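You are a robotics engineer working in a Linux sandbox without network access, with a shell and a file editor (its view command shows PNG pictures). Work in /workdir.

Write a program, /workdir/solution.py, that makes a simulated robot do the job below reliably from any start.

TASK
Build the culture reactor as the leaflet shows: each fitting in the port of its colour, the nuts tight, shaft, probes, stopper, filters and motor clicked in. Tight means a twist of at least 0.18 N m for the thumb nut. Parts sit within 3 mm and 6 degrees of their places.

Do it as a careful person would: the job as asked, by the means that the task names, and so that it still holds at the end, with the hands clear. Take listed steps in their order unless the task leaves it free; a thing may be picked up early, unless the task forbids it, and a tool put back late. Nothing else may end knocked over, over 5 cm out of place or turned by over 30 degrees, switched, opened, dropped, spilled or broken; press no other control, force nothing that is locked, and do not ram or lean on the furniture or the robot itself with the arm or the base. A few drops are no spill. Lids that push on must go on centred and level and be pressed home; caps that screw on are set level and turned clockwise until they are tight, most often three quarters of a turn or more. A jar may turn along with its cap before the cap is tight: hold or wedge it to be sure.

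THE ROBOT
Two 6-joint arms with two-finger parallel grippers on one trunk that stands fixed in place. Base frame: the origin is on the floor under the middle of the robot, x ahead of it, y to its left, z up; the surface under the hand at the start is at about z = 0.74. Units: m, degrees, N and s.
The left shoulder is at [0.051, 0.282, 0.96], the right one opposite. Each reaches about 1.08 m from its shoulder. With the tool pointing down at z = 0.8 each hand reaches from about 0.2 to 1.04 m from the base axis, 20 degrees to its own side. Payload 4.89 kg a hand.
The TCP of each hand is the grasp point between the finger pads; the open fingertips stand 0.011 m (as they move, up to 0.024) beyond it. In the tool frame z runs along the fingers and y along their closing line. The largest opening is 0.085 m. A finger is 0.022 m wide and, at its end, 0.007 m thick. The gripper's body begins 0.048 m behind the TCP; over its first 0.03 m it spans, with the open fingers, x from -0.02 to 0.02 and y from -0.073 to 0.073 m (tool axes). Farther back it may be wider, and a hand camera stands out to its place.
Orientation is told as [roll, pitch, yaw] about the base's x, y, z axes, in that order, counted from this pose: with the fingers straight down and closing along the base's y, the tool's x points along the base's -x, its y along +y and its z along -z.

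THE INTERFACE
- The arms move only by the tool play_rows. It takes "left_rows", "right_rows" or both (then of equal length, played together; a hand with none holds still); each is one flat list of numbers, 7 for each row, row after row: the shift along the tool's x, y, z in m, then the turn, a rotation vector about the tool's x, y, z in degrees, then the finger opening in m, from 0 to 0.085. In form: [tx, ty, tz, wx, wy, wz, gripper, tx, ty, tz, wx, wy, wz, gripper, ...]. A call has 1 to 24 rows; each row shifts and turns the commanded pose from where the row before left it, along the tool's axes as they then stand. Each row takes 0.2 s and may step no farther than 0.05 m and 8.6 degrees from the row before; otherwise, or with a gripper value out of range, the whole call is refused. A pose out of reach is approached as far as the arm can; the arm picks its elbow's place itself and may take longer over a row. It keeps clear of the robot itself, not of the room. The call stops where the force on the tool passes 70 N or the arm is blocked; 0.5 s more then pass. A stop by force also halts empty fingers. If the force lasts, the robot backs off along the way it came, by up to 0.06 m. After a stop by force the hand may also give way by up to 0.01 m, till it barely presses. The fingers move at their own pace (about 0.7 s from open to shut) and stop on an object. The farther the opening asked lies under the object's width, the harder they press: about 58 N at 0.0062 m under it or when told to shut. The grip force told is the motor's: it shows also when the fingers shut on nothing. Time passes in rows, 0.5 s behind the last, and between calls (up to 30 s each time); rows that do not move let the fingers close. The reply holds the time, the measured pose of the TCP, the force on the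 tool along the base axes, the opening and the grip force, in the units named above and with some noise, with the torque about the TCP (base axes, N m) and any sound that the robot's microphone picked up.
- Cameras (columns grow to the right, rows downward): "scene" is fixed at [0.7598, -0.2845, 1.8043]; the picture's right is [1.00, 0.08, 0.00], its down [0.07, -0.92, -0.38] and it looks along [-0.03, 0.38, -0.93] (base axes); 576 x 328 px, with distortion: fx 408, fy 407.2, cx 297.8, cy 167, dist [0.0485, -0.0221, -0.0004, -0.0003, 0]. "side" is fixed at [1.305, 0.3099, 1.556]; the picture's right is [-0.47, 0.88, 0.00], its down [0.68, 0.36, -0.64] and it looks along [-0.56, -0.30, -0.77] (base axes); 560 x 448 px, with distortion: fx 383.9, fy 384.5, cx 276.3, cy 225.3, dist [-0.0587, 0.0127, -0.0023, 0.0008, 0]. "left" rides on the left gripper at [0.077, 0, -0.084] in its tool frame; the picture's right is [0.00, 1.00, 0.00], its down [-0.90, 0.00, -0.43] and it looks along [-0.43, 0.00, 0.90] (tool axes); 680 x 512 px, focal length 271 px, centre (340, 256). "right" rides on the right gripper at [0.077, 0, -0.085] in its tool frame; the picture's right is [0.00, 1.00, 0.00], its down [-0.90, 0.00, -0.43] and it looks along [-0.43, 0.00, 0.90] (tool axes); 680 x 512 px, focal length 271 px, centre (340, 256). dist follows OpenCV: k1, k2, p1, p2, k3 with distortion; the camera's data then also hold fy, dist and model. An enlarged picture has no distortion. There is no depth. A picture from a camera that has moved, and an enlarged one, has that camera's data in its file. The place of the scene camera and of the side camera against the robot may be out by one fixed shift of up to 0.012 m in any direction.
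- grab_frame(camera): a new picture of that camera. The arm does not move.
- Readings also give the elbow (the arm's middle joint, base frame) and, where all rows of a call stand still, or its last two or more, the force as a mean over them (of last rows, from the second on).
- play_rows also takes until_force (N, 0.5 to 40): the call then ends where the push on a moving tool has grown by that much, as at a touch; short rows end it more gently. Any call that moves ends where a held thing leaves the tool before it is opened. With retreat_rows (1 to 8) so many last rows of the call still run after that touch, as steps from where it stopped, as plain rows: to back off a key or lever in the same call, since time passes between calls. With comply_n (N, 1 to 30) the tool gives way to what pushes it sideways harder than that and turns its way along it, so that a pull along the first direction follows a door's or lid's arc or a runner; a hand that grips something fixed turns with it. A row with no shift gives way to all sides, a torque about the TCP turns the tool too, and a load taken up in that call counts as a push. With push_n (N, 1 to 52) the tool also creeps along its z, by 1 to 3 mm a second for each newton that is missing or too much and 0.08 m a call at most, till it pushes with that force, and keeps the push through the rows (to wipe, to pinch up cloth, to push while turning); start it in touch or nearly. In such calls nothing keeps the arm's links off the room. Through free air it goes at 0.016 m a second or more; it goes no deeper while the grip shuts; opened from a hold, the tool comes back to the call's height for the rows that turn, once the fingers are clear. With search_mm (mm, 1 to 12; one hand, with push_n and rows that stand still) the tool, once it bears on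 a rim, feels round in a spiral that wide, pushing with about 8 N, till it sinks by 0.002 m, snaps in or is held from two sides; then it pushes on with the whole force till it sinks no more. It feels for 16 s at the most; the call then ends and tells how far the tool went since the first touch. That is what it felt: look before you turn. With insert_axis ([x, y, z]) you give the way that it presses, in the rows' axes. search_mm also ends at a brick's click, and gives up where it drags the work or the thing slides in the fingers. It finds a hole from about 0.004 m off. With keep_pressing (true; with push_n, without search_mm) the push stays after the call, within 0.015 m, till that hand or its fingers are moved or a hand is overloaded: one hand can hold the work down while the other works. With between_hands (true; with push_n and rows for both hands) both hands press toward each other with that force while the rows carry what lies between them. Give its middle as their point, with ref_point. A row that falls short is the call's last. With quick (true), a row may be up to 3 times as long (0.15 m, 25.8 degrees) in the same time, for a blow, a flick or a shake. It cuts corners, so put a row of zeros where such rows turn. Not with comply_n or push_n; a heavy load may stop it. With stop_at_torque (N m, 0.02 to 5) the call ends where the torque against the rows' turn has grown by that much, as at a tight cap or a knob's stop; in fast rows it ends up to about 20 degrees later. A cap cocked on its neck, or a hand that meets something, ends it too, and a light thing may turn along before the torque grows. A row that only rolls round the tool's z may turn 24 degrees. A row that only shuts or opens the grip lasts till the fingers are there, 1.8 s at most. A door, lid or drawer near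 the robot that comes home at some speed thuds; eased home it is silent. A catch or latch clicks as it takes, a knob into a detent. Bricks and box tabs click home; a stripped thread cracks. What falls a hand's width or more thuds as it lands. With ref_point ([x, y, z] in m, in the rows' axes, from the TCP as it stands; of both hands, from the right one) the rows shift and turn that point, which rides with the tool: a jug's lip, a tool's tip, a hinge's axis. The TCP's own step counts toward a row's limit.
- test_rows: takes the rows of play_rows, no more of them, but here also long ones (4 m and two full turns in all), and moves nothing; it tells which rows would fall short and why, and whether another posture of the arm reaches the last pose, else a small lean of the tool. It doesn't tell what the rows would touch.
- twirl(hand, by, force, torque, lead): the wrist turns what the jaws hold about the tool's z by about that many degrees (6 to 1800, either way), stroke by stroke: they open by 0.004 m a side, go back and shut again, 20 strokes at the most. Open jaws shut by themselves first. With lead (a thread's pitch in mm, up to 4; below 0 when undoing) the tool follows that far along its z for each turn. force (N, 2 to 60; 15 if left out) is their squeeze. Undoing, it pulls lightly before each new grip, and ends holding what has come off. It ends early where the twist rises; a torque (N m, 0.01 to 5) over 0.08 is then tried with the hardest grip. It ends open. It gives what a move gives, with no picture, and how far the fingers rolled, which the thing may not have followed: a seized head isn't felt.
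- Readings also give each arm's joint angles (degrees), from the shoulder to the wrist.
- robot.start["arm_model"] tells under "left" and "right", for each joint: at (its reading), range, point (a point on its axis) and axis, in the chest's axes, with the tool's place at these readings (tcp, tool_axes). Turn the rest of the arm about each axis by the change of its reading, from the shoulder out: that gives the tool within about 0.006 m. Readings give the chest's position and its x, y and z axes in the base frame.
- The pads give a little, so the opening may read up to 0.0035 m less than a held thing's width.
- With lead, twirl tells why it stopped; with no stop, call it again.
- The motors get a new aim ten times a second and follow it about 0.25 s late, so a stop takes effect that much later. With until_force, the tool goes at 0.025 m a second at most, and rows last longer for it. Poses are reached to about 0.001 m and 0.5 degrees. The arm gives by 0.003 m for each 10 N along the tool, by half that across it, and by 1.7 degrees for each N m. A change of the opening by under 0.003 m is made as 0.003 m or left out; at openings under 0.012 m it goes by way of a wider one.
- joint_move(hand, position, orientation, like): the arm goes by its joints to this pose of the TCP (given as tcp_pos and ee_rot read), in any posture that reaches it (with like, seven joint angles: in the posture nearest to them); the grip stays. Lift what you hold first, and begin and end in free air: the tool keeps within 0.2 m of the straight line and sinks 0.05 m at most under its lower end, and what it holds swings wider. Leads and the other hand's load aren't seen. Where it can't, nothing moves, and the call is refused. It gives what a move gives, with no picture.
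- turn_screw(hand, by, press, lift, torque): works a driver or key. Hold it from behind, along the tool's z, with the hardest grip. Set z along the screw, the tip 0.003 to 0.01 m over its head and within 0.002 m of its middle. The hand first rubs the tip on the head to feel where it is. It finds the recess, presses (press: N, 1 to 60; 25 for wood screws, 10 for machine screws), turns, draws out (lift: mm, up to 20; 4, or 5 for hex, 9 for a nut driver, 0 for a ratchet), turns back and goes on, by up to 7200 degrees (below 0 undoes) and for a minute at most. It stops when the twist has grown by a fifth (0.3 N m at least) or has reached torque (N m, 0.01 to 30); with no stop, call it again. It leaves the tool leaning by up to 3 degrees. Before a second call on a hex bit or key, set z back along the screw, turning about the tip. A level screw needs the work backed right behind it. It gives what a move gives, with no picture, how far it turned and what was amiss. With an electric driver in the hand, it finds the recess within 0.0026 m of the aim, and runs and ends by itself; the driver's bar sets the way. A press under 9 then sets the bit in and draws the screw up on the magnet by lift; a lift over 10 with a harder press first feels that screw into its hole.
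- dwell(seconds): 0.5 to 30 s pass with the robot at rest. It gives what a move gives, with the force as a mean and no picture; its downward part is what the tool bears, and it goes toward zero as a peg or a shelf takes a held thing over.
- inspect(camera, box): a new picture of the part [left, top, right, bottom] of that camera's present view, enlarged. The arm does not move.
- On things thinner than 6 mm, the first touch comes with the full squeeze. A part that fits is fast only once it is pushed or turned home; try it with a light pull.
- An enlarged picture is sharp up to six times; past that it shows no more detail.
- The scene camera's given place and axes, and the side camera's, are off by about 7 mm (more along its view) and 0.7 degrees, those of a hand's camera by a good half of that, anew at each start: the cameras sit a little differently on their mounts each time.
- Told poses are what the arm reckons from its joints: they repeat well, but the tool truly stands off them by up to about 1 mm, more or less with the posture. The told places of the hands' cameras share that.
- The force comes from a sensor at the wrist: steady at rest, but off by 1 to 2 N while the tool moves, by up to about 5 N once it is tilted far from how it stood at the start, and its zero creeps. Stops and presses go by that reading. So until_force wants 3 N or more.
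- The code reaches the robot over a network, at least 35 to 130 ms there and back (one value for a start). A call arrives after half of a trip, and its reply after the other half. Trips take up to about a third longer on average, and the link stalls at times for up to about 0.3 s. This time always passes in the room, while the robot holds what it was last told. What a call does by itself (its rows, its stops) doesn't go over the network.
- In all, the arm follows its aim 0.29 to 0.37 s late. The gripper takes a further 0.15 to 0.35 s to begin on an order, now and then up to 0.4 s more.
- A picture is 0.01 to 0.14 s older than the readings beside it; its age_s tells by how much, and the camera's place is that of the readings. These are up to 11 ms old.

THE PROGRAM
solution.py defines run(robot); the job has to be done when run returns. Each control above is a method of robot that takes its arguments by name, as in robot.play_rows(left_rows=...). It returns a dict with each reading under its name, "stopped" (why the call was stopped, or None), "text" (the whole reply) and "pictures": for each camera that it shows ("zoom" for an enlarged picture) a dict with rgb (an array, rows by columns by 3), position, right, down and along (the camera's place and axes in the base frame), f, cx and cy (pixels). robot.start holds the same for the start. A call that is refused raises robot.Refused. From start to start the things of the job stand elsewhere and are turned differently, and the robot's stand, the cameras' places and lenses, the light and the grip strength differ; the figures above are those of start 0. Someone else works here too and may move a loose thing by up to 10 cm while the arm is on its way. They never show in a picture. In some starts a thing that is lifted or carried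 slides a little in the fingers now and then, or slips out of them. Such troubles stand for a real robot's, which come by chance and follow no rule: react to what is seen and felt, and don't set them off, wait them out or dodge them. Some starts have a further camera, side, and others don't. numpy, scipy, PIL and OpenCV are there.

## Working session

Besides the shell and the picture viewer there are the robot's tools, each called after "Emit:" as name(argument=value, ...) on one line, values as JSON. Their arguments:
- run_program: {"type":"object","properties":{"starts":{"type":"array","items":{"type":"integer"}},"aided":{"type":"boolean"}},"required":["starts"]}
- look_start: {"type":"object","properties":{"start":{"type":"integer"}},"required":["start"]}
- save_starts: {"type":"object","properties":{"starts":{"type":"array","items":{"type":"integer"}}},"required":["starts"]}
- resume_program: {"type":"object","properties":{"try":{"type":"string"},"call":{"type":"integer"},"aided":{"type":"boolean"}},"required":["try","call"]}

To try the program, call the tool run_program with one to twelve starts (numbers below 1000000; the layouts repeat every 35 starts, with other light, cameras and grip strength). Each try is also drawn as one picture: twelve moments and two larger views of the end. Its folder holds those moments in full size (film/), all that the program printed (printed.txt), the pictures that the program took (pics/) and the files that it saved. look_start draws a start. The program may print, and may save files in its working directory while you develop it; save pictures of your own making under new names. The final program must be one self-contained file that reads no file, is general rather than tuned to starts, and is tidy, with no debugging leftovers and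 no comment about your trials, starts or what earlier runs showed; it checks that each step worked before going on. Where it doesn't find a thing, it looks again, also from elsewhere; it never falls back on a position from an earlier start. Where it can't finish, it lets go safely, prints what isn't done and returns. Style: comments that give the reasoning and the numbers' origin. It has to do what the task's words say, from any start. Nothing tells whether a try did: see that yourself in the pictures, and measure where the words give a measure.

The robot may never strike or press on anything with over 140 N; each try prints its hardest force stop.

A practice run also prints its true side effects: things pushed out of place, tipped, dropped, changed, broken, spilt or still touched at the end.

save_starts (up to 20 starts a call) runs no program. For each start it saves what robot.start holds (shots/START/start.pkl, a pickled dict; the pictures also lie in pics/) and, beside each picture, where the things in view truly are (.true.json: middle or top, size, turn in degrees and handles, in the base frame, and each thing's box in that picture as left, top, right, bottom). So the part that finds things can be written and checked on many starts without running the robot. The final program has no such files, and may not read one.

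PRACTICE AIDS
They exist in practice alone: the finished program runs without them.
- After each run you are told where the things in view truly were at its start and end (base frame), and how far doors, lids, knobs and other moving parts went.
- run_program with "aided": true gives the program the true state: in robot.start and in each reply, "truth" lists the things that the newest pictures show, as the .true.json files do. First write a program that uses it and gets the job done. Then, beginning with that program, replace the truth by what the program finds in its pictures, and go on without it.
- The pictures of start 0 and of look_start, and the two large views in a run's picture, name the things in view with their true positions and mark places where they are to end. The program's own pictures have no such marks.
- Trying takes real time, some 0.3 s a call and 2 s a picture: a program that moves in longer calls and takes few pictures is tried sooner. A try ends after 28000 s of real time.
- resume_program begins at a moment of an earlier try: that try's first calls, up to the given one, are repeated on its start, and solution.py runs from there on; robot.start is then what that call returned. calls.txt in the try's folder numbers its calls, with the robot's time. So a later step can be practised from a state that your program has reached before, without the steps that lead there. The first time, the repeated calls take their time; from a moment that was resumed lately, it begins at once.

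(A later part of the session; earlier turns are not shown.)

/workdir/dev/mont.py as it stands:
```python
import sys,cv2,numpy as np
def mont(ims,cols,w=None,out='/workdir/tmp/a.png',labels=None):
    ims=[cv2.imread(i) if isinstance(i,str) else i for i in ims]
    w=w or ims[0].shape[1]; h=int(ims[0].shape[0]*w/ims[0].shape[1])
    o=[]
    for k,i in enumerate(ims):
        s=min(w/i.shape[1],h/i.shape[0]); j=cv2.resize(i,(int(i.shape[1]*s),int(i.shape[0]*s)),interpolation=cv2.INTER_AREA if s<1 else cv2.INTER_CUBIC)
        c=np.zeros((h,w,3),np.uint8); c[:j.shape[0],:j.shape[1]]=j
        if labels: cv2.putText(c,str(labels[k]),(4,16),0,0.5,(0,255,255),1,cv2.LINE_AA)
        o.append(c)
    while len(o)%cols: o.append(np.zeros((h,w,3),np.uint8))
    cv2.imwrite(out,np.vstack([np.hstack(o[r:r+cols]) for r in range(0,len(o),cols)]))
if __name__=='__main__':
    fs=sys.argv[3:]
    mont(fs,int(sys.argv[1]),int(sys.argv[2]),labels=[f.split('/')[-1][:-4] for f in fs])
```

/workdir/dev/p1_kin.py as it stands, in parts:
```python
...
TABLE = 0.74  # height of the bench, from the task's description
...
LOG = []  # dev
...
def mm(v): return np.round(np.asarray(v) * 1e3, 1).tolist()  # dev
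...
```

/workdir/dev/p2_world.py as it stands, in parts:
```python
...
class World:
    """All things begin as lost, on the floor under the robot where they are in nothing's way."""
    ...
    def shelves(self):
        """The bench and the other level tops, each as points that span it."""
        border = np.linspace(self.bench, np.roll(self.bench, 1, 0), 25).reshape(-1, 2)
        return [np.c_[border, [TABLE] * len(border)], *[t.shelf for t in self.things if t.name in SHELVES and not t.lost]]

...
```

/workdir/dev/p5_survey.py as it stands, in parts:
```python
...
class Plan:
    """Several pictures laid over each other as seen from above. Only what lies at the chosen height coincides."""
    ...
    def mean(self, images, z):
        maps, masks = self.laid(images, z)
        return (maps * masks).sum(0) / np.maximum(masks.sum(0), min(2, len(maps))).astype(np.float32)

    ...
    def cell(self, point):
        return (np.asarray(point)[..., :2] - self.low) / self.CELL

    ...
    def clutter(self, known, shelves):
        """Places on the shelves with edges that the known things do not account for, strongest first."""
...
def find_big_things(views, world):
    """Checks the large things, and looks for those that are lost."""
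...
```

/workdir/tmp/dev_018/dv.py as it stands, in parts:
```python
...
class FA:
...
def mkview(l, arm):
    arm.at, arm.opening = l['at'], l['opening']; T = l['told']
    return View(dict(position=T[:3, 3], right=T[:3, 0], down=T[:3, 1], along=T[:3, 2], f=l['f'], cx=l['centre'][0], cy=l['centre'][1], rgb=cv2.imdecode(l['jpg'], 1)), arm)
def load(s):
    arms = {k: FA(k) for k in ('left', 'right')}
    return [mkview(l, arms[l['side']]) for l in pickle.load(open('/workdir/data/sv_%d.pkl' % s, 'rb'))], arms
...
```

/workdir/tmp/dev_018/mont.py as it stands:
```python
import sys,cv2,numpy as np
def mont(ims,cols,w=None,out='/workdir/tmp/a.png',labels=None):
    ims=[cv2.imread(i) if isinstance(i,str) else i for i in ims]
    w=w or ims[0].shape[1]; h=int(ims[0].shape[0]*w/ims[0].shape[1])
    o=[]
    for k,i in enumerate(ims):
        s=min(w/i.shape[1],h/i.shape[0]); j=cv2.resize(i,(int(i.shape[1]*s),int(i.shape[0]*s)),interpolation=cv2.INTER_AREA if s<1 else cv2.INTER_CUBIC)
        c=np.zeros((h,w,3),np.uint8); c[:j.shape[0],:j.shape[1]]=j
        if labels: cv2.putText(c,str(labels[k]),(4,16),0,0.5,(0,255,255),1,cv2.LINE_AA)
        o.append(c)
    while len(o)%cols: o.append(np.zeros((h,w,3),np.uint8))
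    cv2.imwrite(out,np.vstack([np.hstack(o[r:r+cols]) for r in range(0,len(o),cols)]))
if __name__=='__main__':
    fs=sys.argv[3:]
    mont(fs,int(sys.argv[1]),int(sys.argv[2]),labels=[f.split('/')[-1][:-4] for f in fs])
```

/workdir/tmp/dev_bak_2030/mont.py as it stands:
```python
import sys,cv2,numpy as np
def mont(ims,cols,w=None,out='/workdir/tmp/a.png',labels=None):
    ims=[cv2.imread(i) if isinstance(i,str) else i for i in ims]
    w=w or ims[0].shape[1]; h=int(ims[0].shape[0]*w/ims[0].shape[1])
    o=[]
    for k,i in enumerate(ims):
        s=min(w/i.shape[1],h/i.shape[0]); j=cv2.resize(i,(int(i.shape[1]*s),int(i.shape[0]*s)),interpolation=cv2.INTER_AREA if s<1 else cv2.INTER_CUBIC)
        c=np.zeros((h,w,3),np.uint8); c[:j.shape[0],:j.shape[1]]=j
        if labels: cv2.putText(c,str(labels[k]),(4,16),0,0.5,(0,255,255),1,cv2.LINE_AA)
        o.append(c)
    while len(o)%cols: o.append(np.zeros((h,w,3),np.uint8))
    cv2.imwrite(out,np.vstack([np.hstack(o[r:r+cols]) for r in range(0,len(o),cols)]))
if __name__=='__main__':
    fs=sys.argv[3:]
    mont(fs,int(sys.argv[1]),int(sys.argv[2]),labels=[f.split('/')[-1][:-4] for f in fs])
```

```bash
cd /workdir/dev; cat p5_survey.py
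```

```text
from p4_arm import *


# ---------------------------------------------------------------- finding things on the bench

class Plan:
    """Several pictures laid over each other as seen from above. Only what lies at the chosen height coincides."""
    CELL = 3 * MM

    def __init__(self, views, low=(0.15, -0.65), high=(1.4, 0.7)):
        self.views, self.low = views, np.array(low[:2])
        self.size = tuple(int(n) for n in (np.array(high[:2]) - self.low) / self.CELL)
        self.chromas, self.layers = [view.chroma() for view in views], {}

    def laid(self, images, z):
        """The images, one for each view, on the level z, and where each of them reaches."""
        maps, masks = [], []
        for view, image in zip(self.views, images):
            lens = np.array([[view.f, 0, view.centre[0]], [0, view.f, view.centre[1]], [0, 0, 1]])
            level = np.array([[self.CELL, 0, self.low[0]], [0, self.CELL, self.low[1]], [0, 0, z], [0, 0, 1]])
            H = lens @ inverse(view.T)[:3] @ level
            ahead = np.add.outer(H[2, 1] * np.arange(self.size[1]), H[2, 0] * np.arange(self.size[0])) + H[2, 2] > 0
            both = cv2.warpPerspective(np.dstack([image, np.ones(image.shape[:2], np.float32)]), H, self.size,
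                                       flags=cv2.INTER_LINEAR | cv2.WARP_INVERSE_MAP)
            maps.append(both[..., :-1])
            masks.append((both[..., -1:] > 0.99) & ahead[..., None])
        return np.array(maps), np.array(masks)

    def mean(self, images, z):
        maps, masks = self.laid(images, z)
        return (maps * masks).sum(0) / np.maximum(masks.sum(0), min(2, len(maps))).astype(np.float32)

    def colour(self, name, z):
        """How much each place looks like that colour; 'bench' is any bluish, 'other' any other colour."""
        if (name, z) not in self.layers:
            if name in COLOURS:
                images = [np.exp(-((c - np.float32(COLOURS[name])) ** 2).sum(2) / 0.18) for c in self.chromas]
            else:
                # The bench fills over a fifth of what a camera has seen, and each camera has its own cast.
                blues = [(view.arm, c[..., 1] - c[..., 0]) for view, c in zip(self.views, self.chromas)]
                least = {arm: np.percentile([b[::8, ::8] for a, b in blues if a is arm], 85) - 0.15 for arm, _ in blues}
                images = [((blue > least[arm]) == (name == 'bench')).astype(np.float32) for arm, blue in blues]
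            self.layers[name, z] = self.mean([cv2.GaussianBlur(i, (0, 0), 1.5) for i in images], z)[..., 0]
        return self.layers[name, z]

    def grain(self, z):
        """As View.grain, for edges that lie on that level."""
        if z not in self.layers:
            maps, masks = self.laid([view.blurred(0.9) for view in self.views], z)
            total, count = 0, 0
            for image, mask in zip(maps, masks):
                mask = cv2.erode(mask.astype(np.uint8), np.ones((3, 3)))[..., None]
                total, count = total + edge_grain(image, 0.05) * mask, count + mask
            self.layers[z] = cv2.GaussianBlur(total / np.maximum(count, 2).astype(np.float32), (0, 0), 0.7)
        return self.layers[z]

    def cell(self, point):
        return (np.asarray(point)[..., :2] - self.low) / self.CELL

    def point(self, cell):
        return np.asarray(cell) * self.CELL + self.low

    def hunt(self, marks, yaws, allowed):
        """The best place and turn for a pattern. `marks(yaw)` lists its (map, offset, weight)."""
        x, y, w, h = cv2.boundingRect(allowed.astype(np.uint8))
        best = -np.inf, None
        for yaw in yaws:
            score = np.zeros((h, w), np.float32)
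            for layer, offset, weight in marks(yaw):
                middle = np.array([x + (w - 1) / 2, y + (h - 1) / 2]) + np.round(offset[:2] / self.CELL)
                cv2.scaleAdd(cv2.getRectSubPix(layer, (w, h), middle), weight, score, score)
            _, top, _, (u, v) = cv2.minMaxLoc(score, allowed[y:y + h, x:x + w].astype(np.uint8))
            if top > best[0]:
                best = top, standing(*self.point((x + u, y + v)), yaw=yaw)
        return best[1]

    def hunt_colours(self, spots, yaws, allowed):
        def marks(yaw):
            return [(self.colour(colour, round(TABLE + p[2], 3)), turn(UP, yaw) @ p, 1 / len(spots)) for p, colour in spots]
        return self.hunt(marks, yaws, allowed)

    def hunt_outline(self, corners, z, yaws, allowed):
        """As above, for a polygon of edges on one level."""
        grain = cv2.split(self.grain(z))
        sides = list(zip(corners, np.roll(corners, -1, 0)))
        points = [(a + (b - a) * k, bearing(b - a) + 90) for a, b in sides
                  for k in np.linspace(0.1, 0.9, round(np.linalg.norm(b - a) / 0.012))]

        def marks(yaw):
            return [(grain[k], turn(UP, yaw)[:2, :2] @ p, heading(2 * (normal + yaw))[k] / len(points))
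                    for p, normal in points for k in (0, 1)]
        return self.hunt(marks, yaws, allowed)

    def area(self, polygon, grown=0.0):
        mask = np.zeros(self.size[::-1], np.uint8)
        cv2.fillConvexPoly(mask, cv2.convexHull(np.round(self.cell(polygon)).astype(np.int32)), 1)
        if grown > 0:
            return cv2.distanceTransform(1 - mask, cv2.DIST_L2, 3) * self.CELL <= grown
        return cv2.distanceTransform(mask, cv2.DIST_L2, 3) * self.CELL > -grown

    def bench(self):
        """The corners of the rectangle round the large bluish patches."""
        blue = cv2.morphologyEx((self.colour('bench', TABLE) > 0.6).astype(np.uint8), cv2.MORPH_OPEN, np.ones((7, 7)))
        patches, _ = cv2.findContours(blue, cv2.RETR_EXTERNAL, cv2.CHAIN_APPROX_SIMPLE)
        least = max(map(cv2.contourArea, patches)) / 12
        return self.point(cv2.boxPoints(cv2.minAreaRect(np.concatenate([p for p in patches if cv2.contourArea(p) > least]))))

    def clutter(self, known, shelves):
        """Places on the shelves with edges that the known things do not account for, strongest first."""
        images, places = [], []
        for view in self.views:
            plain = plain_parts(view, shelves[0], known)
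            detail = ((view.blurred(0.6) - view.blurred(2.4)) ** 2).sum(2)  # shadows are too soft to show in this
            image = np.dstack([plain * detail / (detail + 0.1 + 10 * np.median(detail[::4, ::4])), plain])
            images.append(cv2.GaussianBlur(image, (0, 0), 1.2))
        for shelf in shelves:
            z, allowed = shelf[0, 2], self.area(shelf)
            maps, masks = self.laid(images, z + 0.012)
            edges, seen = cv2.split(cv2.GaussianBlur((maps * masks).sum(0), (0, 0), 8 * MM / self.CELL))
            density = edges / np.maximum(seen, 1.5)
            if shelf is shelves[0]:
                floor = np.median(density[allowed & (seen > 0.5)])
            peaks = (density == cv2.dilate(density, np.ones((11, 11)))) & (density > floor + 0.15) & allowed
            places += [(density[v, u] - floor, np.r_[self.point((u, v)), z]) for v, u in np.argwhere(peaks)]
        self.strengths = sorted([round(float(s), 2) for s, _ in places], reverse=True)  # dev
        return [place for _, place in sorted(places, key=lambda place: -place[0])]


def plain_parts(view, bench, known):
    """Where the picture ought to show no edges: on the bench beside the known things, and on their broad tops."""
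    plain = np.zeros(view.rgb.shape[:2], np.uint8)

    def paint(points, value):
        points = points[apply(inverse(view.T), points)[:, 2] > 0.03]
        if len(points):
            hull = cv2.convexHull(view.project(points).astype(np.int32))
            cv2.polylines(cv2.fillConvexPoly(plain, hull, value), [hull], True, 0, 3)
    paint(bench, 1)
    for thing in sorted(known, key=lambda thing: (thing.shelf if thing.name in SHELVES else thing.skin)[:, 2].max()):
        paint(thing.skin, 0)
        if thing.name in SHELVES:
            paint(thing.shelf, 1)
            holes = [shift_grid(r, r / 4) + (x, y, z) for x, y, z, r in thing.shape.rims]
            for points in holes + [p for p in thing.shape.pieces if p[:, 2].max() > (SHELVES[thing.name] + 1) * MM]:
                paint(apply(thing.T, points), 0)
    for points in view.hand.shape.pieces:
        paint(apply(view.hand.T, points), 0)
    return cv2.erode(plain, np.ones((11, 11))).astype(np.float32)


BIG = ('base', 'rack', 'leaflet', 'head plate', 'holder')  # in the order in which they are hunted


def rectangle(length, width):
    return np.array([(-1, -1), (1, -1), (1, 1), (-1, 1)]) * [length / 2, width / 2]


def leaflet_spots():
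    """Paper along the sheet's lower edge, bench before it and beside its ends."""
    along = np.linspace(-0.2, 0.2, 11)
    spots = [((x, 0.008, 0), 'other') for x in along] + [((x, -0.008, 0), 'bench') for x in along]
    for x, y in itertools.product((-1, 1), (0.02, 0.06, 0.1, 0.14)):
        spots += [((x * 0.2, y, 0), 'other'), ((x * 0.22, y, 0), 'bench')]
    return [(np.array(p), colour) for p, colour in spots]


def hunt_big_things(views, world, lost):
    """Finds the large things roughly. Gives each in one piece with all that it carries."""
    plan, side = Plan(views), bearing(world.bench[1] - world.bench[0])
    squarely = [side + quarter + skew for quarter in (0, 90, 180, 270) for skew in (-6, -3, 0, 3, 6)]
    free, wholes = plan.area(world.bench), []
    for thing in world.apart_from(*lost):
        if thing.name in BIG:
            free[plan.area(thing.skin, 0.005)] = False

    def hunt(whole, others, allowed):
        """Hunts it by what stands out most, then turns and shifts it till its outline fits. Tells how well."""
        spots = [spot for spot in whole.shape.spots if spot[1] != 'black']
        if whole.name == 'leaflet':
            T, yaws, reach = plan.hunt_colours(leaflet_spots(), squarely, allowed), (-1.5, 0, 1.5), 12 * MM
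        elif len(spots) < 12:
            low, high = whole.shape.box
            T = plan.hunt_outline(rectangle(*(high - low)[:2]), TABLE + high[2], range(0, 180, 4), allowed)
            yaws, reach = (-2, 0, 2, 178, 180, 182), 6 * MM
        else:
            T = plan.hunt_colours(spots, range(0, 360, 6), allowed)
            yaws, reach = (range(0, 360, 5), 2 * MM) if whole.name == 'base' else ((-4, 0, 4), 6 * MM)
        near = [view for view in views if view.inside(view.project(whole.moved(T).skin)).mean() > 0.1]
        whole.T = best_poses(whole, spins(T, yaws), near, others, shift_grid(reach, 2 * MM), 2 * MM)[0]
        return loose_agreement(whole, near, others, 8 * MM, 2 * MM)
    for thing in lost:
        (whole, others), allowed, trials = world.whole(thing), free.copy(), []
        for _ in range(4):  # what looks most like it may be something else
            trials.append((hunt(whole, [t for t in others if not t.lost], allowed), whole.T))
            allowed[plan.area(whole.T[None, :3, 3], 0.04)] = False
            if trials[-1][0] > 0.5:
                break
        score, whole.T = max(trials, key=lambda trial: trial[0])
        log('  hunt', thing.name, *['%.2f' % trial[0] for trial in trials])  # dev
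        thing.lost = score < 0.35
        if not thing.lost:
            world.move(thing, whole.T)
            wholes.append(whole)
            free[plan.area(whole.skin, 0.01)] = False
    return wholes


def align_cameras(views, things):
    """Finds roughly how far the two cameras sit aside on their mounts: by as much as makes all pictures show
    each thing in one place. An offset of the camera shows as the opposite shift of the thing."""
    step, arms = 2 * MM, list({view.arm: None for view in views})
    field = np.mgrid[:1, -18:19, -18:19][::-1].reshape(3, -1).T * step
    asides, shifts = shift_grid(0.018, step), shift_grid(0.016, step)
    unlikely = 0.01 * (np.linalg.norm(asides, axis=1) / 0.005) ** 2  # against metres of outline that fit
    total = -np.add.outer(unlikely, unlikely)
    for thing in things:
        scores = {arm: np.zeros((len(shifts), len(asides)), np.float32) for arm in arms}
        for view in views:
            score, length = agreement(thing, [view], [t for t in things if t is not thing], field, step)
            seen = shifts[:, None] - asides @ view.T[:3, :3].T
            scores[view.arm] += sample(np.float32(length * score.reshape(37, 37)), seen[..., :2] / step + 18)
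        total += functools.reduce(np.maximum, map(np.add.outer, *scores.values()))
    for arm, k in zip(arms, np.unravel_index(total.argmax(), total.shape)):
        arm.camera_fix = arm.camera_fix @ pose(asides[k])


def find_big_things(views, world):
    """Checks the large things, and looks for those that are lost."""
    things = [world.one(name) for name in BIG if not world.one(name).carrier]
    for thing in things:
        if not thing.lost and thing.name != 'leaflet':
            whole, others = world.whole(thing)
            score, length = agreement(whole, views, others, tolerance=1.5 * MM)
            log('  check', thing.name, '%.2f' % score[0], mm(length))  # dev
            thing.lost = score[0] < 0.2
    lost = [thing for thing in things if thing.lost]
    if world.bench is None:
        world.bench = Plan(views).bench()
        align_cameras(views, [whole for whole in hunt_big_things(views, world, lost) if whole.name != 'leaflet'])
        world.bench = Plan(views).bench()
    wholes = hunt_big_things(views, world, lost)
    arms = [] if len(lost) < len(BIG) else list({view.arm: None for view in views})  # few things tell too little
    for _ in range(3 if arms else 1):  # a camera that sits far out along its view is only caught step by step
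        refine({whole: freedom(5 * MM, yaw=3) for whole in wholes}, views, [], np.array([8, 6, 4, 2.5, 1.5, 1]) * MM, arms)
    for whole in wholes:
        world.move(world.one(whole.name), whole.T)


def poses_on(place, kind, tilts):
    """The part's poses with its middle over the place and its lowest point on that level: for each tilt of its
    axis, turned all round in steps that move its outline by some 6 mm."""
    step = next(a for a in (15, 10, 6, 4) if math.radians(a) * kind.shape.ball[1] < 6 * MM or a == 4)
    poses = []
    for tilt in tilts:
        upright = not 5 < tilt < 175
        for spin in range(0, 1 if upright else kind.period or 1, 20):
            rest = kind.rest(tilt, spin)
            poses += [standing(*place, yaw) @ rest for yaw in range(0, kind.period or step if upright else 360, step)]
    return poses


def nearest_views(views, point, others, count):
    """The views that show the point best."""
    def shows(view):
        return view.inside(view.project(point), 0.025 / view.pixel(point)) and view.unhidden(point[None], others)[0]
    return sorted(filter(shows, views), key=lambda view: angle(view.T[:3, 3] - point, UP))[:count]


def possible(thing, others):
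    """Whether the part could lie so. Only an upright one can have its axis inside another thing: in a hole."""
    axis = apply(thing.T, np.linspace(0.1, 0.9, 9)[:, None] * thing.kind.length * UP)
    return thing.tilt < 15 or all(t.lost or t.shape.distance(apply(inverse(t.T), axis), MM).min() > -2 * MM for t in others)


def evidence(thing, views, others):
    """How much speaks for a part: what its agreement has over that of a wrong part on the same spot, weighted by
    the length of its outline."""
    score, length = agreement(thing, views, others, tolerance=0.6 * MM)
    return (score[0] * possible(thing, others) - 0.25) * math.sqrt(length)


def fit_part(name, poses, views, others, reach, leaning=False):
    """The part in the best of the poses, shifted by up to `reach`. A rough fit may favour the wrong tilt, so the
    best poses of each tilt are refined. A leaning part may also tilt further and lie higher."""
    model, trials = Thing(name, KINDS[name].shape, poses[0]), []
    step = max(1.5 * MM, reach / 16)
    for _, group in itertools.groupby(poses, lambda T: round(T[2, 2], 3)):
        group = list(group)
        for T in best_poses(model, group, views, others, shift_grid(reach, step), 0.8 * step)[:min(len(group) // 8 + 1, 4)]:
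            trials.append(model.moved(T))
            room = freedom(2 * MM, 3 * MM, 6, 6) if leaning else freedom(2 * MM, yaw=6)
            refine({trials[-1]: room}, views, others, (3 * MM, 2 * MM, 1 * MM) if leaning else (2 * MM, 1 * MM))
    return max(trials, key=lambda trial: evidence(trial, views, others))


def holes_for(thing, world):
    """The free holes that the part could stand in: what they are in, and its pose there."""
    rack, holder = world.one('rack'), world.one('holder')
    if thing.name == 'filter':  # on its cone, 10 mm from its end
        return [(holder, holder.T @ pose(np.array([x, 0, HOLDER_TOP - 10]) * MM)) for x, _ in HOLDER_HOLES]
    taken = [t.T[:3, 3] for t in world.things if t.carrier is rack and not t.lost]
    holes = [rack.T @ rack_place(name) for name in RACK if thing.name in RACK]
    return [(rack, T) for T in holes if all(flat_distance(T[:3, 3], place) > 0.01 for place in taken)]


def find_small_parts(views, world, loose):
    """Checks the loose parts, and looks for those that are lost: where they last were, in holes, and on the bench
    as the kit is laid out. Gives those that it found."""
    def trial(name, poses, point, reach, carrier=None):
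        near = nearest_views(views, point, known, 3)
        seen = fit_part(name, poses, near, known, reach)
        seen.carrier = carrier
        return evidence(seen, near, known), seen

    def in_place(thing, carrier, T):
        return trial(thing.name, [T], thing.moved(T).middle + thing.shape.ball[1] * UP, 3 * MM, carrier)
    known = [t for t in world.things[1:] if not t.lost and t not in loose]
    for thing in loose:
        thing.lost = thing.lost or in_place(thing, None, thing.T)[0] < 0.03
    wanted, known, plan = [t for t in world.things if t.lost], [t for t in world.things[1:] if not t.lost], Plan(views)
    trials = [in_place(t, *where) for t in wanted for where in [(t.carrier, t.T), *holes_for(t, world)]]
    for place, name in itertools.product(plan.clutter(known, world.shelves()[:1])[:30], {t.name for t in wanted}):
        kind = KINDS[name]
        poses = poses_on(place, kind, kind.rests[:1] if name in RACK else [kind.tilt])
        trials.append(trial(name, poses, place + 0.012 * UP, max(16 * MM, kind.length / 2)))
    trials = sorted([trial for trial in trials if trial[0] > 0.03], key=lambda trial: -trial[0])

    @functools.cache
    def apart(a, b):
        return a.shape.distance(apply(inverse(a.T), b.middle[None]), 0.01)[0] > 8 * MM

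    def consistent(first):
        chosen = []
        for gain, seen in [first, *trials]:
            missing = sum(t.name == seen.name for t in wanted) - sum(t.name == seen.name for _, t in chosen)
            if missing and all(apart(other, seen) for _, other in chosen):
                chosen.append((gain, seen))
        return chosen
    # The hub of an impeller may fit the sleeve better than the sleeve does, so it is the sum that counts.
    for gain, seen in max(map(consistent, trials), key=lambda chosen: sum(gain for gain, _ in chosen), default=[]):
        thing = next(t for t in wanted if t.lost and t.name == seen.name)
        thing.T, thing.carrier, thing.lost = seen.T, seen.carrier, False
        log('  found', thing.name, mm(thing.middle), 'tilt %.0f gain %.3f' % (thing.tilt, gain))  # dev
    return [t for t in wanted if not t.lost]
```

```bash
cd /workdir/dev; cat t19.py; ls ../log | tr '\n' ' '; (./py t7.py 31 34 3 8 12 17 2>&1 | cut -c1-500) 
```

```text
"""first surveys -> data/s_<layout>.pkl, then dry runs"""
from t7 import *
import glob, p7_job
def first(f):
    L = pickle.load(open(f, 'rb')); L = L[0] if isinstance(L, tuple) else L; arms = {k: FA(k) for k in ('left', 'right')}
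    return [mkview(l, arms[l['side']]) for l in L]
for f in sys.argv[1:]:
    s = int(f.split('start')[1].split('/')[0]) % 35; V = first(f); w = World(); t0 = time.process_time()
    find_big_things(V, w); find_small_parts(V, w, []); T = truth(s); out = []
    for t in w.things[1:]:
        c = [x for x in T if x['name'].endswith(t.name)]
        if t.lost: out.append(t.name + ' LOST')
        elif c and min(flat_distance(x['centre'], t.middle) for x in c) > (.02 if t.name == 'head plate' else .006): out.append(t.name + ' WRONG')
    G = shift_grid(.012, .001); worst = 0
    for v, n in itertools.product(V, ('base', 'head plate', 'rack', 'holder')):
        t, others = w.whole(w.one(n)); sc, l = agreement(t, [v], others, G, .001)
        if l > .2: worst = max(worst, np.linalg.norm(G[sc.argmax()]))
    out.append('worst %.0f' % (worst * 1000)); out += [str(mm(a.camera_fix[:3, 3])) for a in {v.arm: 0 for v in V}]
    left = Plan(V).clutter([t for t in w.things[1:] if not t.lost], w.shelves())
    pickle.dump(([(t.name, t.T, t.lost, t.carrier and w.things.index(t.carrier)) for t in w.things], w.bench), open('/workdir/data/s_%d.pkl' % s, 'wb'))
    print(s, 'cpu %.0f' % (time.process_time() - t0), *out, 'left', len(left), flush=True)
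013_start26 013_start9 014_start26 016_start26 018_start0 018_start22 018_start26 018_start3 018_start7 018_start9 019_start11 019_start2 019_start22 019_start5 019_start7 019_start8 020_start12 020_start14 020_start17 020_start19 020_start20 021_start8 022_start10 022_start15 022_start16 022_start18 022_start21 022_start23 022_start24 022_start25 022_start6 023_start18 023_start27 023_start28 023_start29 023_start30 023_start32 024_start18 024_start33 025_start18 026_start1 026_start13 026_start21 026_start23 026_start24 026_start31 026_start34 026_start4 Traceback (most recent call last):
  File "/workdir/dev/t7.py", line 10, in stock
    try: state, w.bench = pickle.load(open('/workdir/data/s_%d.pkl' % s, 'rb'))
                                      ~~~~^^^^^^^^^^^^^^^^^^^^^^^^^^^^^^^^^^^^
FileNotFoundError: [Errno 2] No such file or directory: '/workdir/data/s_31.pkl'

During handling of the above exception, another exception occurred:

Traceback (most recent call last):
  File "/workdir/dev/t7.py", line 37, in <module>
    job = stock(s); out = [t.name + ' LOST' for t in job.world.things if t.lost]; t0 = time.process_time()
  File "/workdir/dev/t7.py", line 12, in stock
    V, arms = load(s); find_big_things(V, w); find_small_parts(V, w, [])
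              ~~~~^^^
  File "/workdir/dev/dv.py", line 13, in load
    return [mkview(l, arms[l['side']]) for l in pickle.load(open('/workdir/data/sv_%d.pkl' % s, 'rb'))], arms
                                                            ~~~~^^^^^^^^^^^^^^^^^^^^^^^^^^^^^^^^^^^^^
FileNotFoundError: [Errno 2] No such file or directory: '/workdir/data/sv_31.pkl'
```

```bash
cd /workdir/dev; cat p3_vision.py; cat build.py; cat head.txt
```

```text
from p2_world import *


# ---------------------------------------------------------------- pictures

# Colours as (log R/G, log B/G), read from pictures of the kit; light and cameras shift them by up to about 0.2.
COLOURS = {'red': (1.2, -0.1), 'blue': (-0.75, 0.7), 'yellow': (0.17, -1.25), 'green': (-0.95, -0.75),
           'orange': (0.63, -0.7), 'gasket': (0.8, -0.42), 'black': (0.0, 0.0)}


def sample(image, uv):
    """Values between pixels; 0 outside the picture."""
    flat = uv.reshape(-1, 2).astype(np.float32)
    rows = np.resize(flat, (len(flat) // 1024 + 1, 1024, 2))  # OpenCV takes no very long single row
    values = cv2.remap(image, rows, None, cv2.INTER_LINEAR).reshape(-1, *image.shape[2:])
    return values[:len(flat)].reshape(*uv.shape[:-1], *image.shape[2:])


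def slopes(image):
    return cv2.Scharr(image, -1, 1, 0, scale=1 / 32), cv2.Scharr(image, -1, 0, 1, scale=1 / 32)


def edge_grain(image, noise):
    """Edge strength (0 to 1) times the cosine and the sine of twice the edge normal's direction, and the strength
    itself. In the first two, edges that run any way at random average to 0."""
    gx, gy = slopes(image)
    xx, yy, xy = (cv2.transform(product, np.ones((1, 3))) for product in (gx * gx, gy * gy, gx * gy))
    return cv2.merge([value / (xx + yy + np.float32(noise)) for value in (xx - yy, 2 * xy, xx + yy)])


class View:
    """One picture of a hand camera, with the hand as it stood."""

    def __init__(self, picture, arm):
        u, _, vt = np.linalg.svd(np.stack([picture['right'], picture['down'], picture['along']], 1))
        self.told, self.arm = pose(picture['position'], u @ vt), arm
        self.f, self.centre = picture['f'], np.array([picture['cx'], picture['cy']])
        self.rgb, self.size = picture['rgb'], np.array(picture['rgb'].shape[1::-1])
        self.hand = Thing('hand', hand_shape(round(arm.opening / MM)), arm.at)
        self.grains = {}

    @property
    def T(self):
        return self.told @ self.arm.camera_fix

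    def project(self, points):
        seen = apply(inverse(self.T), points)
        return seen[..., :2] / np.maximum(seen[..., 2:], 0.01) * self.f + self.centre

    def inside(self, uv, border=0):
        return ((uv > border) & (uv < self.size - 1 - border)).all(-1)

    def pixel(self, point):
        """The size of a pixel at that point."""
        return max(apply(inverse(self.T), point)[2], 0.05) / self.f

    def image(self):
        """The root of the brightness, whose noise is much the same in light and shade."""
        return cv2.GaussianBlur(np.sqrt(self.rgb.astype(np.float32) + 4), (0, 0), 0.8)

    def blurred(self, sigma):
        return cv2.GaussianBlur(self.image, (0, 0), sigma)

    def chroma(self):
        logs = np.log(cv2.GaussianBlur(self.rgb, (0, 0), 1).astype(np.float32) + 8)
        return logs[..., [0, 2]] - logs[..., [1]]

    def grain(self, level):
        """The edges at 1 / 2^level of the picture's size, and the slope that counts as half an edge."""
        if level not in self.grains:
            image = self.image
            for _ in range(level):
                image = cv2.pyrDown(image)
            gx, gy = slopes(image)
            noise = max(8 * np.median((gx * gx + gy * gy)[::4, ::4].sum(2)), 0.02)
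            self.grains[level] = cv2.GaussianBlur(edge_grain(image, noise), (0, 0), 0.7), math.sqrt(noise)
        return self.grains[level]

    def unhidden(self, points, things):
        eye, free = self.T[:3, 3], np.ones(len(points), bool)
        middle = points.mean(0)
        spread, way = np.linalg.norm(points - middle, axis=1).max(), unit(middle - eye)
        for thing in [self.hand, *things]:
            if np.linalg.norm(np.cross(thing.middle - eye, way)) < thing.shape.ball[1] + spread:
                back = inverse(thing.T)
                slack = -1.5 * MM if thing is self.hand else 0.25 * MM
                free &= ~thing.shape.hides(apply(back, points), apply(back, eye), slack)
        return free

    def outline(self, thing, others, gap):
        """The thing's visible edge points, where they show, and the edges' normals there."""
        points, ways = thing.shape.outline(apply(inverse(thing.T), self.T[:3, 3]), gap)
        points, ways = apply(thing.T, points), ways @ thing.T[:3, :3].T
        uv = self.project(points)
        along = (self.project(points + 0.1 * MM * ways) - uv) * self.pixel(thing.middle) / (0.1 * MM)
        # A line that points nearly at the camera keeps fewer of its points, so that they do not crowd in the picture.
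        tally = np.cumsum(np.minimum(2 * np.linalg.norm(along, axis=1), 1))
        keep = self.inside(uv, 3) & (np.diff(np.floor(tally + 0.5), prepend=0) > 0)
        if keep.any():
            keep[keep] = self.unhidden(points[keep], [thing, *others])
        return points[keep], uv[keep], unit(along[keep][:, ::-1] * [1, -1])


def agreement(thing, views, others, shifts=np.zeros((1, 3)), tolerance=0.4 * MM):
    """For each shift of the thing: the share of its visible outline that runs along edges in the pictures,
    within about the tolerance. Also gives that outline's length."""
    total, count = np.zeros(len(shifts)), 0
    gap = max(min(thing.shape.ball[1] / 9, 4 * tolerance), 1.5 * MM)
    for view in views:
        points, _, normals = view.outline(thing, others, gap)
        if len(points):
            level = int(np.clip(round(math.log2(tolerance / view.pixel(thing.middle))), 0, 4))
            grain = sample(view.grain(level)[0], view.project(points + shifts[:, None]) / 2 ** level)
            nx, ny = normals.T
            total += grain[..., 0] @ (nx * nx - ny * ny) + grain[..., 1] @ (2 * nx * ny)
            count += len(points)
    return total / max(count, 12), count * gap / max(len(views), 1)


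def shift_grid(reach, step, first=(1, 0, 0), second=(0, 1, 0)):
    k = np.arange(-math.ceil(reach / step), math.ceil(reach / step) + 1) * step
    a, b = np.meshgrid(k, k)
    near = np.hypot(a, b) < reach + step / 2
    return a[near][:, None] * first + b[near][:, None] * second


def loose_agreement(thing, views, others, reach, tolerance=0.4 * MM):
    """The agreement if each picture may be out by up to `reach` on its own, as a camera's place on its mount is.
    A thing that is mostly hidden gets less."""
    shifts = shift_grid(reach, max(reach / 4, 0.8 * tolerance))
    trials = [agreement(thing, [view], others, shifts, tolerance) for view in views]
    seen = sum(length for _, length in trials)
    return sum(scores.max() * length for scores, length in trials) / max(seen, min(5 * thing.shape.ball[1], 0.2))


def best_poses(thing, poses, views, others, shifts, tolerance):
    """Each pose with the shift that suits it best; the best of them come first."""
    trials = []
    for T in poses:
        scores = agreement(thing.moved(T), views, others, shifts, tolerance)[0]
        trials.append((scores.max(), shifted(T, shifts[scores.argmax()])))
    return [T for _, T in sorted(trials, key=lambda trial: -trial[0])]


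def edge_offsets(view, uv, normals, reach):
    """How many pixels along each normal the nearest good edge lies, and its weight."""
    steps = np.arange(-math.ceil(reach) - 2, math.ceil(reach) + 2.1, 0.5)
    profile = sample(view.image, uv[:, None] + steps[:, None] * normals[:, None])
    slope = np.linalg.norm(profile[:, 2:] - profile[:, :-2], axis=2)
    steps, noise = steps[1:-1], view.grain(0)[1]
    peak = (slope[:, 1:-1] >= slope[:, :-2]) & (slope[:, 1:-1] >= slope[:, 2:])
    strength = slope[:, 1:-1] ** 2 / (slope[:, 1:-1] ** 2 + (2 * noise) ** 2) * peak
    k, i = (strength * np.exp(-0.5 * (steps[1:-1] / reach) ** 2)).argmax(1), np.arange(len(uv))
    a, b, c = slope[i, k], slope[i, k + 1], slope[i, k + 2]
    offset = steps[k + 1] + 0.25 * (a - c) / np.minimum(a - 2 * b + c, -1e-6)
    return offset, strength[i, k] * view.inside(uv, reach + 2)


def refine(freedoms, views, others, reaches, arms=()):
    """Moves things, and the cameras of the given arms on their mounts, till outlines lie on edges.
    `freedoms` gives for each thing a 6 x n matrix: the shifts and turns (about its middle) that it may make,
    each as large as it is likely to be. `reaches` are the distances over which edges are sought, in turn."""
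    # The cameras are out by "a good half" of 7 mm and 0.7 degrees, says the robot's description.
    mount = np.diag([4 * MM] * 3 + [math.radians(0.4)] * 3)
    blocks = {**freedoms, **{arm: mount for arm in arms}}
    ends = np.cumsum([0] + [m.shape[1] for m in blocks.values()])
    place = {key: slice(a, b) for key, a, b in zip(blocks, ends, ends[1:])}
    gone = np.zeros(ends[-1])
    for reach in reaches:
        rows, offsets, weights = [], [], []
        for view, thing in itertools.product(views, freedoms):
            rest = [t for t in [*others, *freedoms] if t is not thing]
            pixel = view.pixel(thing.middle)
            points, uv, normals = view.outline(thing, rest, max(min(thing.shape.ball[1] / 25, 7 * pixel), 0.7 * MM))
            if len(points) < 6:
                continue
            offset, weight = edge_offsets(view, uv, normals, max(reach / pixel, 1.5))
            seen = apply(inverse(view.T), points)
            pull = np.c_[normals, -(normals * seen[:, :2]).sum(1) / seen[:, 2]] * view.f * pixel / seen[:, 2:]
            row = np.zeros((len(points), ends[-1]))
            if view.arm in arms:
                row[:, place[view.arm]] = -np.c_[pull, np.cross(seen, pull)] @ mount
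            pull = pull @ view.T[:3, :3].T
            row[:, place[thing]] = np.c_[pull, np.cross(points - thing.middle, pull)] @ freedoms[thing]
            # Neighbouring points err alike, so all of one outline count as some 25 of 0.12 mm or 0.4 pixels.
            error = max(0.12 * MM, 0.4 * pixel)
            rows.append(row / error)
            offsets.append(offset * pixel / error)
            weights.append(np.c_[weight * min(1, 25 / len(points)), 0 * weight + max(reach / error / 3, 1)])
        if not rows:
            return
        J, e, (weight, scale) = np.concatenate(rows), np.concatenate(offsets), np.concatenate(weights).T
        step = np.zeros(ends[-1])
        for _ in range(6):
            w = weight / (1 + ((e - J @ step) / scale) ** 2)
            step = np.linalg.solve(J.T @ (w[:, None] * J) + np.eye(len(step)), J.T @ (w * e) - gone)
        gone += step
        for key, matrix in blocks.items():
            change = matrix @ step[place[key]]
            change = pose(change[:3], Rotation.from_rotvec(change[3:]).as_matrix())
            if key in freedoms:
                key.T = pose(key.middle) @ change @ pose(-key.middle) @ key.T
            else:
                key.camera_fix = key.camera_fix @ change


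def freedom(across, up=0.0, yaw=0.0, tilt=0.0):
    """The freedom of a thing that rests on something level."""
    return np.diag([across, across, up, *np.radians([tilt, tilt, yaw])])
"""concatenates the modules into solution.py"""
import re, sys
HEAD = open('/workdir/dev/head.txt').read()
parts = []
for name in 'p1_kin p2_world p3_vision p4_arm p5_survey p6_hand p7_job'.split():
    lines = [l for l in open('/workdir/dev/%s.py' % name).read().split('\n') if not l.endswith('# dev') and not re.match(r'from p\d_', l)]
    parts.append('\n'.join(lines).strip('\n'))
text = HEAD + '\n\n\n'.join(parts) + '\n'
text = re.sub(r'\n{4,}', '\n\n\n', text)
assert not re.search(r'\blog\(\'|\bmm\(|\bdm\(', text)
compile(text, 'solution.py', 'exec')
open(sys.argv[1] if sys.argv[1:] else '/workdir/solution.py', 'w').write(text); print(text.count('\n'), 'lines, longest', max(map(len, text.split('\n'))))
"""Builds the culture reactor in the order of its leaflet.

The program keeps a model of everything on the bench. It finds the things by fitting their outlines to pictures of
the hand cameras, and plans each grasp and move against the model. One arm builds; the other only hands over what
lies out of reach. Each part is measured before it is gripped, again in the fingers and once more in its seat, and
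whatever has been moved or has slipped is looked for anew.
"""
```

```bash
cd /workdir/dev; (./py t19.py ../log/026_start{31,34,1,13,4}/sv1.pkl 2>&1 | cut -c1-200) & (./py t19.py ../log/026_start{21,23,24}/sv1.pkl ../log/023_start{27,28}/sv1.pkl 2>&1 | cut -c1-200); wait
```

```text
31 cpu 38 worst 3 [1.4, -0.3, -2.9] [-2.6, 1.7, -2.3] left 0
34 cpu 37 worst 1 [-6.2, -2.2, 0.8] [0.5, -0.1, 0.7] left 0
1 cpu 42 worst 2 [3.2, 2.5, 6.5] [1.7, 1.7, 3.4] left 2
13 cpu 42 worst 1 [1.7, 3.6, -4.1] [3.1, -1.3, -1.1] left 0
4 cpu 39 worst 3 [-1.6, 3.1, -1.9] [3.4, 3.7, -3.8] left 0
21 cpu 40 worst 2 [-1.5, 3.6, 1.7] [1.4, -3.3, 1.5] left 0
23 cpu 43 worst 2 [2.2, -1.0, 12.8] [7.2, 2.9, 7.3] left 2
24 cpu 40 worst 2 [0.7, 1.3, -1.4] [1.0, -0.6, 5.3] left 0
27 cpu 73 steel impeller LOST thumb nut WRONG thumb nut WRONG thumb nut LOST worst 2 [0.7, 1.0, 3.3] [-1.9, -3.0, 10.0] left 34
28 cpu 39 worst 2 [1.3, -1.0, 2.7] [-1.7, 3.7, -2.0] left 0
```

```bash
cd /workdir/dev; head -30 ../log/023_start27/log.txt | cut -c1-220; ls ../log/023_start27/*.pkl | grep sv; cat dv.py
```

```text
0/0s == stage 0  cpu 0
1/2s     risen [-0.4, -0.3, 0.3] [0.0, 0.0, 0.0]
2/4s     risen [-0.4, 0.2, 0.3] [0.0, 0.0, 0.0]
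40/50s   found spacer sleeve [561.7, 231.0, 750.0] tilt 0 gain 0.236
40/50s   found motor [586.8, -99.4, 759.0] tilt 90 gain 0.320
40/50s   found drive coupling [970.1, -61.3, 749.0] tilt 0 gain 0.255
40/50s   found plastic impeller [705.3, 229.7, 749.5] tilt 0 gain 0.226
40/50s   found blanking stopper [878.6, -153.0, 748.8] tilt 90 gain 0.190
40/50s   found thumb nut [790.1, 358.3, 749.0] tilt 0 gain 0.179
40/50s   found filter [862.8, -17.9, 752.3] tilt 90 gain 0.167
40/50s   found filter [694.4, 84.3, 752.3] tilt 90 gain 0.159
40/50s   found thumb nut [709.4, 431.8, 749.0] tilt 0 gain 0.155
40/50s   found thumb nut [896.7, 438.6, 749.0] tilt 0 gain 0.154
40/50s   found steel impeller [1009.7, 484.1, 749.5] tilt 0 gain 0.136
40/50s survey [('rack', [739.6, -17.3]), ('base', [833.5, 154.6]), ('leafl', [1194.1, 169.3]), ('holde', [639.2, 88.3]), ('head ', [1019.8, 292.9])]  []
40/50s clutter [[798.0, -41.0, 740.0]]
40/50s == stage 1 stirrer shaft cpu 51
40/50s draw [-20.0, 0.0, 0.0] []
43/85s base [834.1, 155.0, 740.0] -129.86 ([0.6, 0.3, 0.0], [0.0, 0.0, -0.0]) agree 0.76 0.49 ([-0.4, -2.2, 11.3], [0.3, -0.1, -0.1]) #1 true-seen [-0.1, 0.0, 0.0] tilt 0
45/89s     off [0.5, 0.4, 0.2] [-0.0, -0.1, 0.2]
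46/90s     off [0.7, 0.4, -0.2] [-0.0, -0.1, 0.2]
49/96s drag [-20.0, 0.0, 0.0] [-17.3, 1.4, -1.1] 5.9 [11.1  1.9  0.1]
51/99s     risen [-2.8, -1.1, 1.0] [-0.3, 0.9, -0.1]
67/124s base [816.1, 156.9, 740.0] -127.52 ([-0.7, 0.6, 0.0], [0.0, 0.0, 2.3]) agree 0.75 0.54 ([-1.5, -3.3, 10.9], [0.2, 0.0, -0.3]) #2 #3 #4 #5 #6 true-seen [0.9, 0.1, 0.0] tilt 0
70/128s TROUBLE 'Thing' object is not subscriptable n
    self.fetch(thing, seat)
    ~~~~~~~~~~^^^^^^^^^^^^^
  File "/workdir/dev/p7_job.py", line 300, in fetch
    view = self.use(hand).examine(thing)
  File "/workdir/dev/p6_hand.py", line 144, in examine
../log/023_start27/sv1.pkl
"""offline helpers"""
import pickle, time, sys
from p5_survey import *
from mont import mont
from tr import truth
class FA:
    def __init__(s, side): s.side = side; s.camera_fix = np.eye(4); s.opening = .085; s.at = np.eye(4); s.calibrated = False
def mkview(l, arm):
    arm.at, arm.opening = l['at'], l['opening']; T = l['told']
    return View(dict(position=T[:3, 3], right=T[:3, 0], down=T[:3, 1], along=T[:3, 2], f=l['f'], cx=l['centre'][0], cy=l['centre'][1], rgb=cv2.imdecode(l['jpg'], 1)), arm)
def load(s):
    arms = {k: FA(k) for k in ('left', 'right')}
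    return [mkview(l, arms[l['side']]) for l in pickle.load(open('/workdir/data/sv_%d.pkl' % s, 'rb'))], arms
def overlay(v, things, others=(), k=1, gap=None):
    im = cv2.resize(np.ascontiguousarray(v.rgb[:, :, ::-1]), None, fx=k, fy=k, interpolation=cv2.INTER_CUBIC)
    for t in things:
        for u in v.outline(t, [o for o in [*things, *others] if o is not t], gap or 7 * v.pixel(t.middle) / k)[1]:
            cv2.circle(im, tuple(np.round(((u + .5) * k - .5) * 16).astype(int).tolist()), 10, (255, 0, 255), -1, cv2.LINE_AA, 4)
    return im
def fixtxt(a): return '%s mm %s deg' % (np.round(a.camera_fix[:3, 3] * 1e3, 1), np.round(Rotation.from_matrix(a.camera_fix[:3, :3]).as_rotvec(degrees=True), 2))
def pack(v): return dict(side=v.arm.side, told=v.told, f=v.f, centre=v.centre, jpg=cv2.imencode('.jpg', v.rgb, [1, 96])[1], at=v.hand.T, opening=v.arm.opening if v.hand.shape is hand_shape(round(v.arm.opening / MM)) else .085, fix=v.arm.camera_fix)
def restore(state):
    w = World()
    for t, (n, T, lost, c) in zip(w.things, state): t.T, t.lost, t.carrier = T, lost, None if c is None else w.things[c]
    return w
def replay(tag, k):
    what, name, T, l, state, tr = pickle.load(open('/workdir/log/%s/v%03d.pkl' % (tag, k), 'rb')); a = FA(l['side']); a.camera_fix = l['fix']
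    return name, T, mkview(l, a), restore(state), tr
```

```bash
cd /workdir/dev; cat > t34.py <<'EOF'
from t7 import *
L = pickle.load(open('../log/023_start27/sv1.pkl', 'rb'))[0]; arms = {k: FA(k) for k in ('left', 'right')}
V = [mkview(l, arms[l['side']]) for l in L]; w = World()
p1_kin.LOG[:] = [print]
find_big_things(V, w)
print(mm(w.bench))
P = Plan(V); places = P.clutter([t for t in w.things[1:] if not t.lost], w.shelves()[:1]); print(P.strengths)
im = P.mean([v.rgb.astype(np.float32) for v in V], TABLE).astype(np.uint8)[:, :, ::-1].copy(); im = cv2.resize(im, None, fx=2, fy=2)
for i, p in enumerate(places): cv2.putText(im, str(i), tuple((2 * P.cell(p)).astype(int).tolist()), 0, .4, (0, 0, 255))
cv2.imwrite('../tmp/a.png', np.hstack([im, np.vstack([cv2.resize(v.rgb[:, :, ::-1], (600, 450)) for v in V[:2]])[:im.shape[0]]]))
EOF
./py t34.py 2>&1 | cut -c1-400
```

```text
  hunt base 0.56
  hunt rack 0.50 0.09 0.08 0.06
  hunt leaflet 0.39 0.41 0.45 0.40
  hunt head plate 0.64
  hunt holder 0.76
  hunt base 0.56
  hunt rack 0.52
  hunt leaflet 0.40 0.42 0.41 0.46
  hunt head plate 0.62
  hunt holder 0.77
[[265.5, 53.5], [759.0, -440.0], [1443.0, 244.0], [949.5, 737.5]]
[0.83, 0.81, 0.77, 0.74, 0.72, 0.71, 0.7, 0.69, 0.69, 0.66, 0.66, 0.66, 0.66, 0.64, 0.64, 0.64, 0.63, 0.63, 0.63, 0.62, 0.61, 0.57, 0.57, 0.57, 0.56, 0.55, 0.55, 0.55, 0.54, 0.52, 0.51, 0.48, 0.48, 0.47, 0.47, 0.45, 0.44, 0.41, 0.38]
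```

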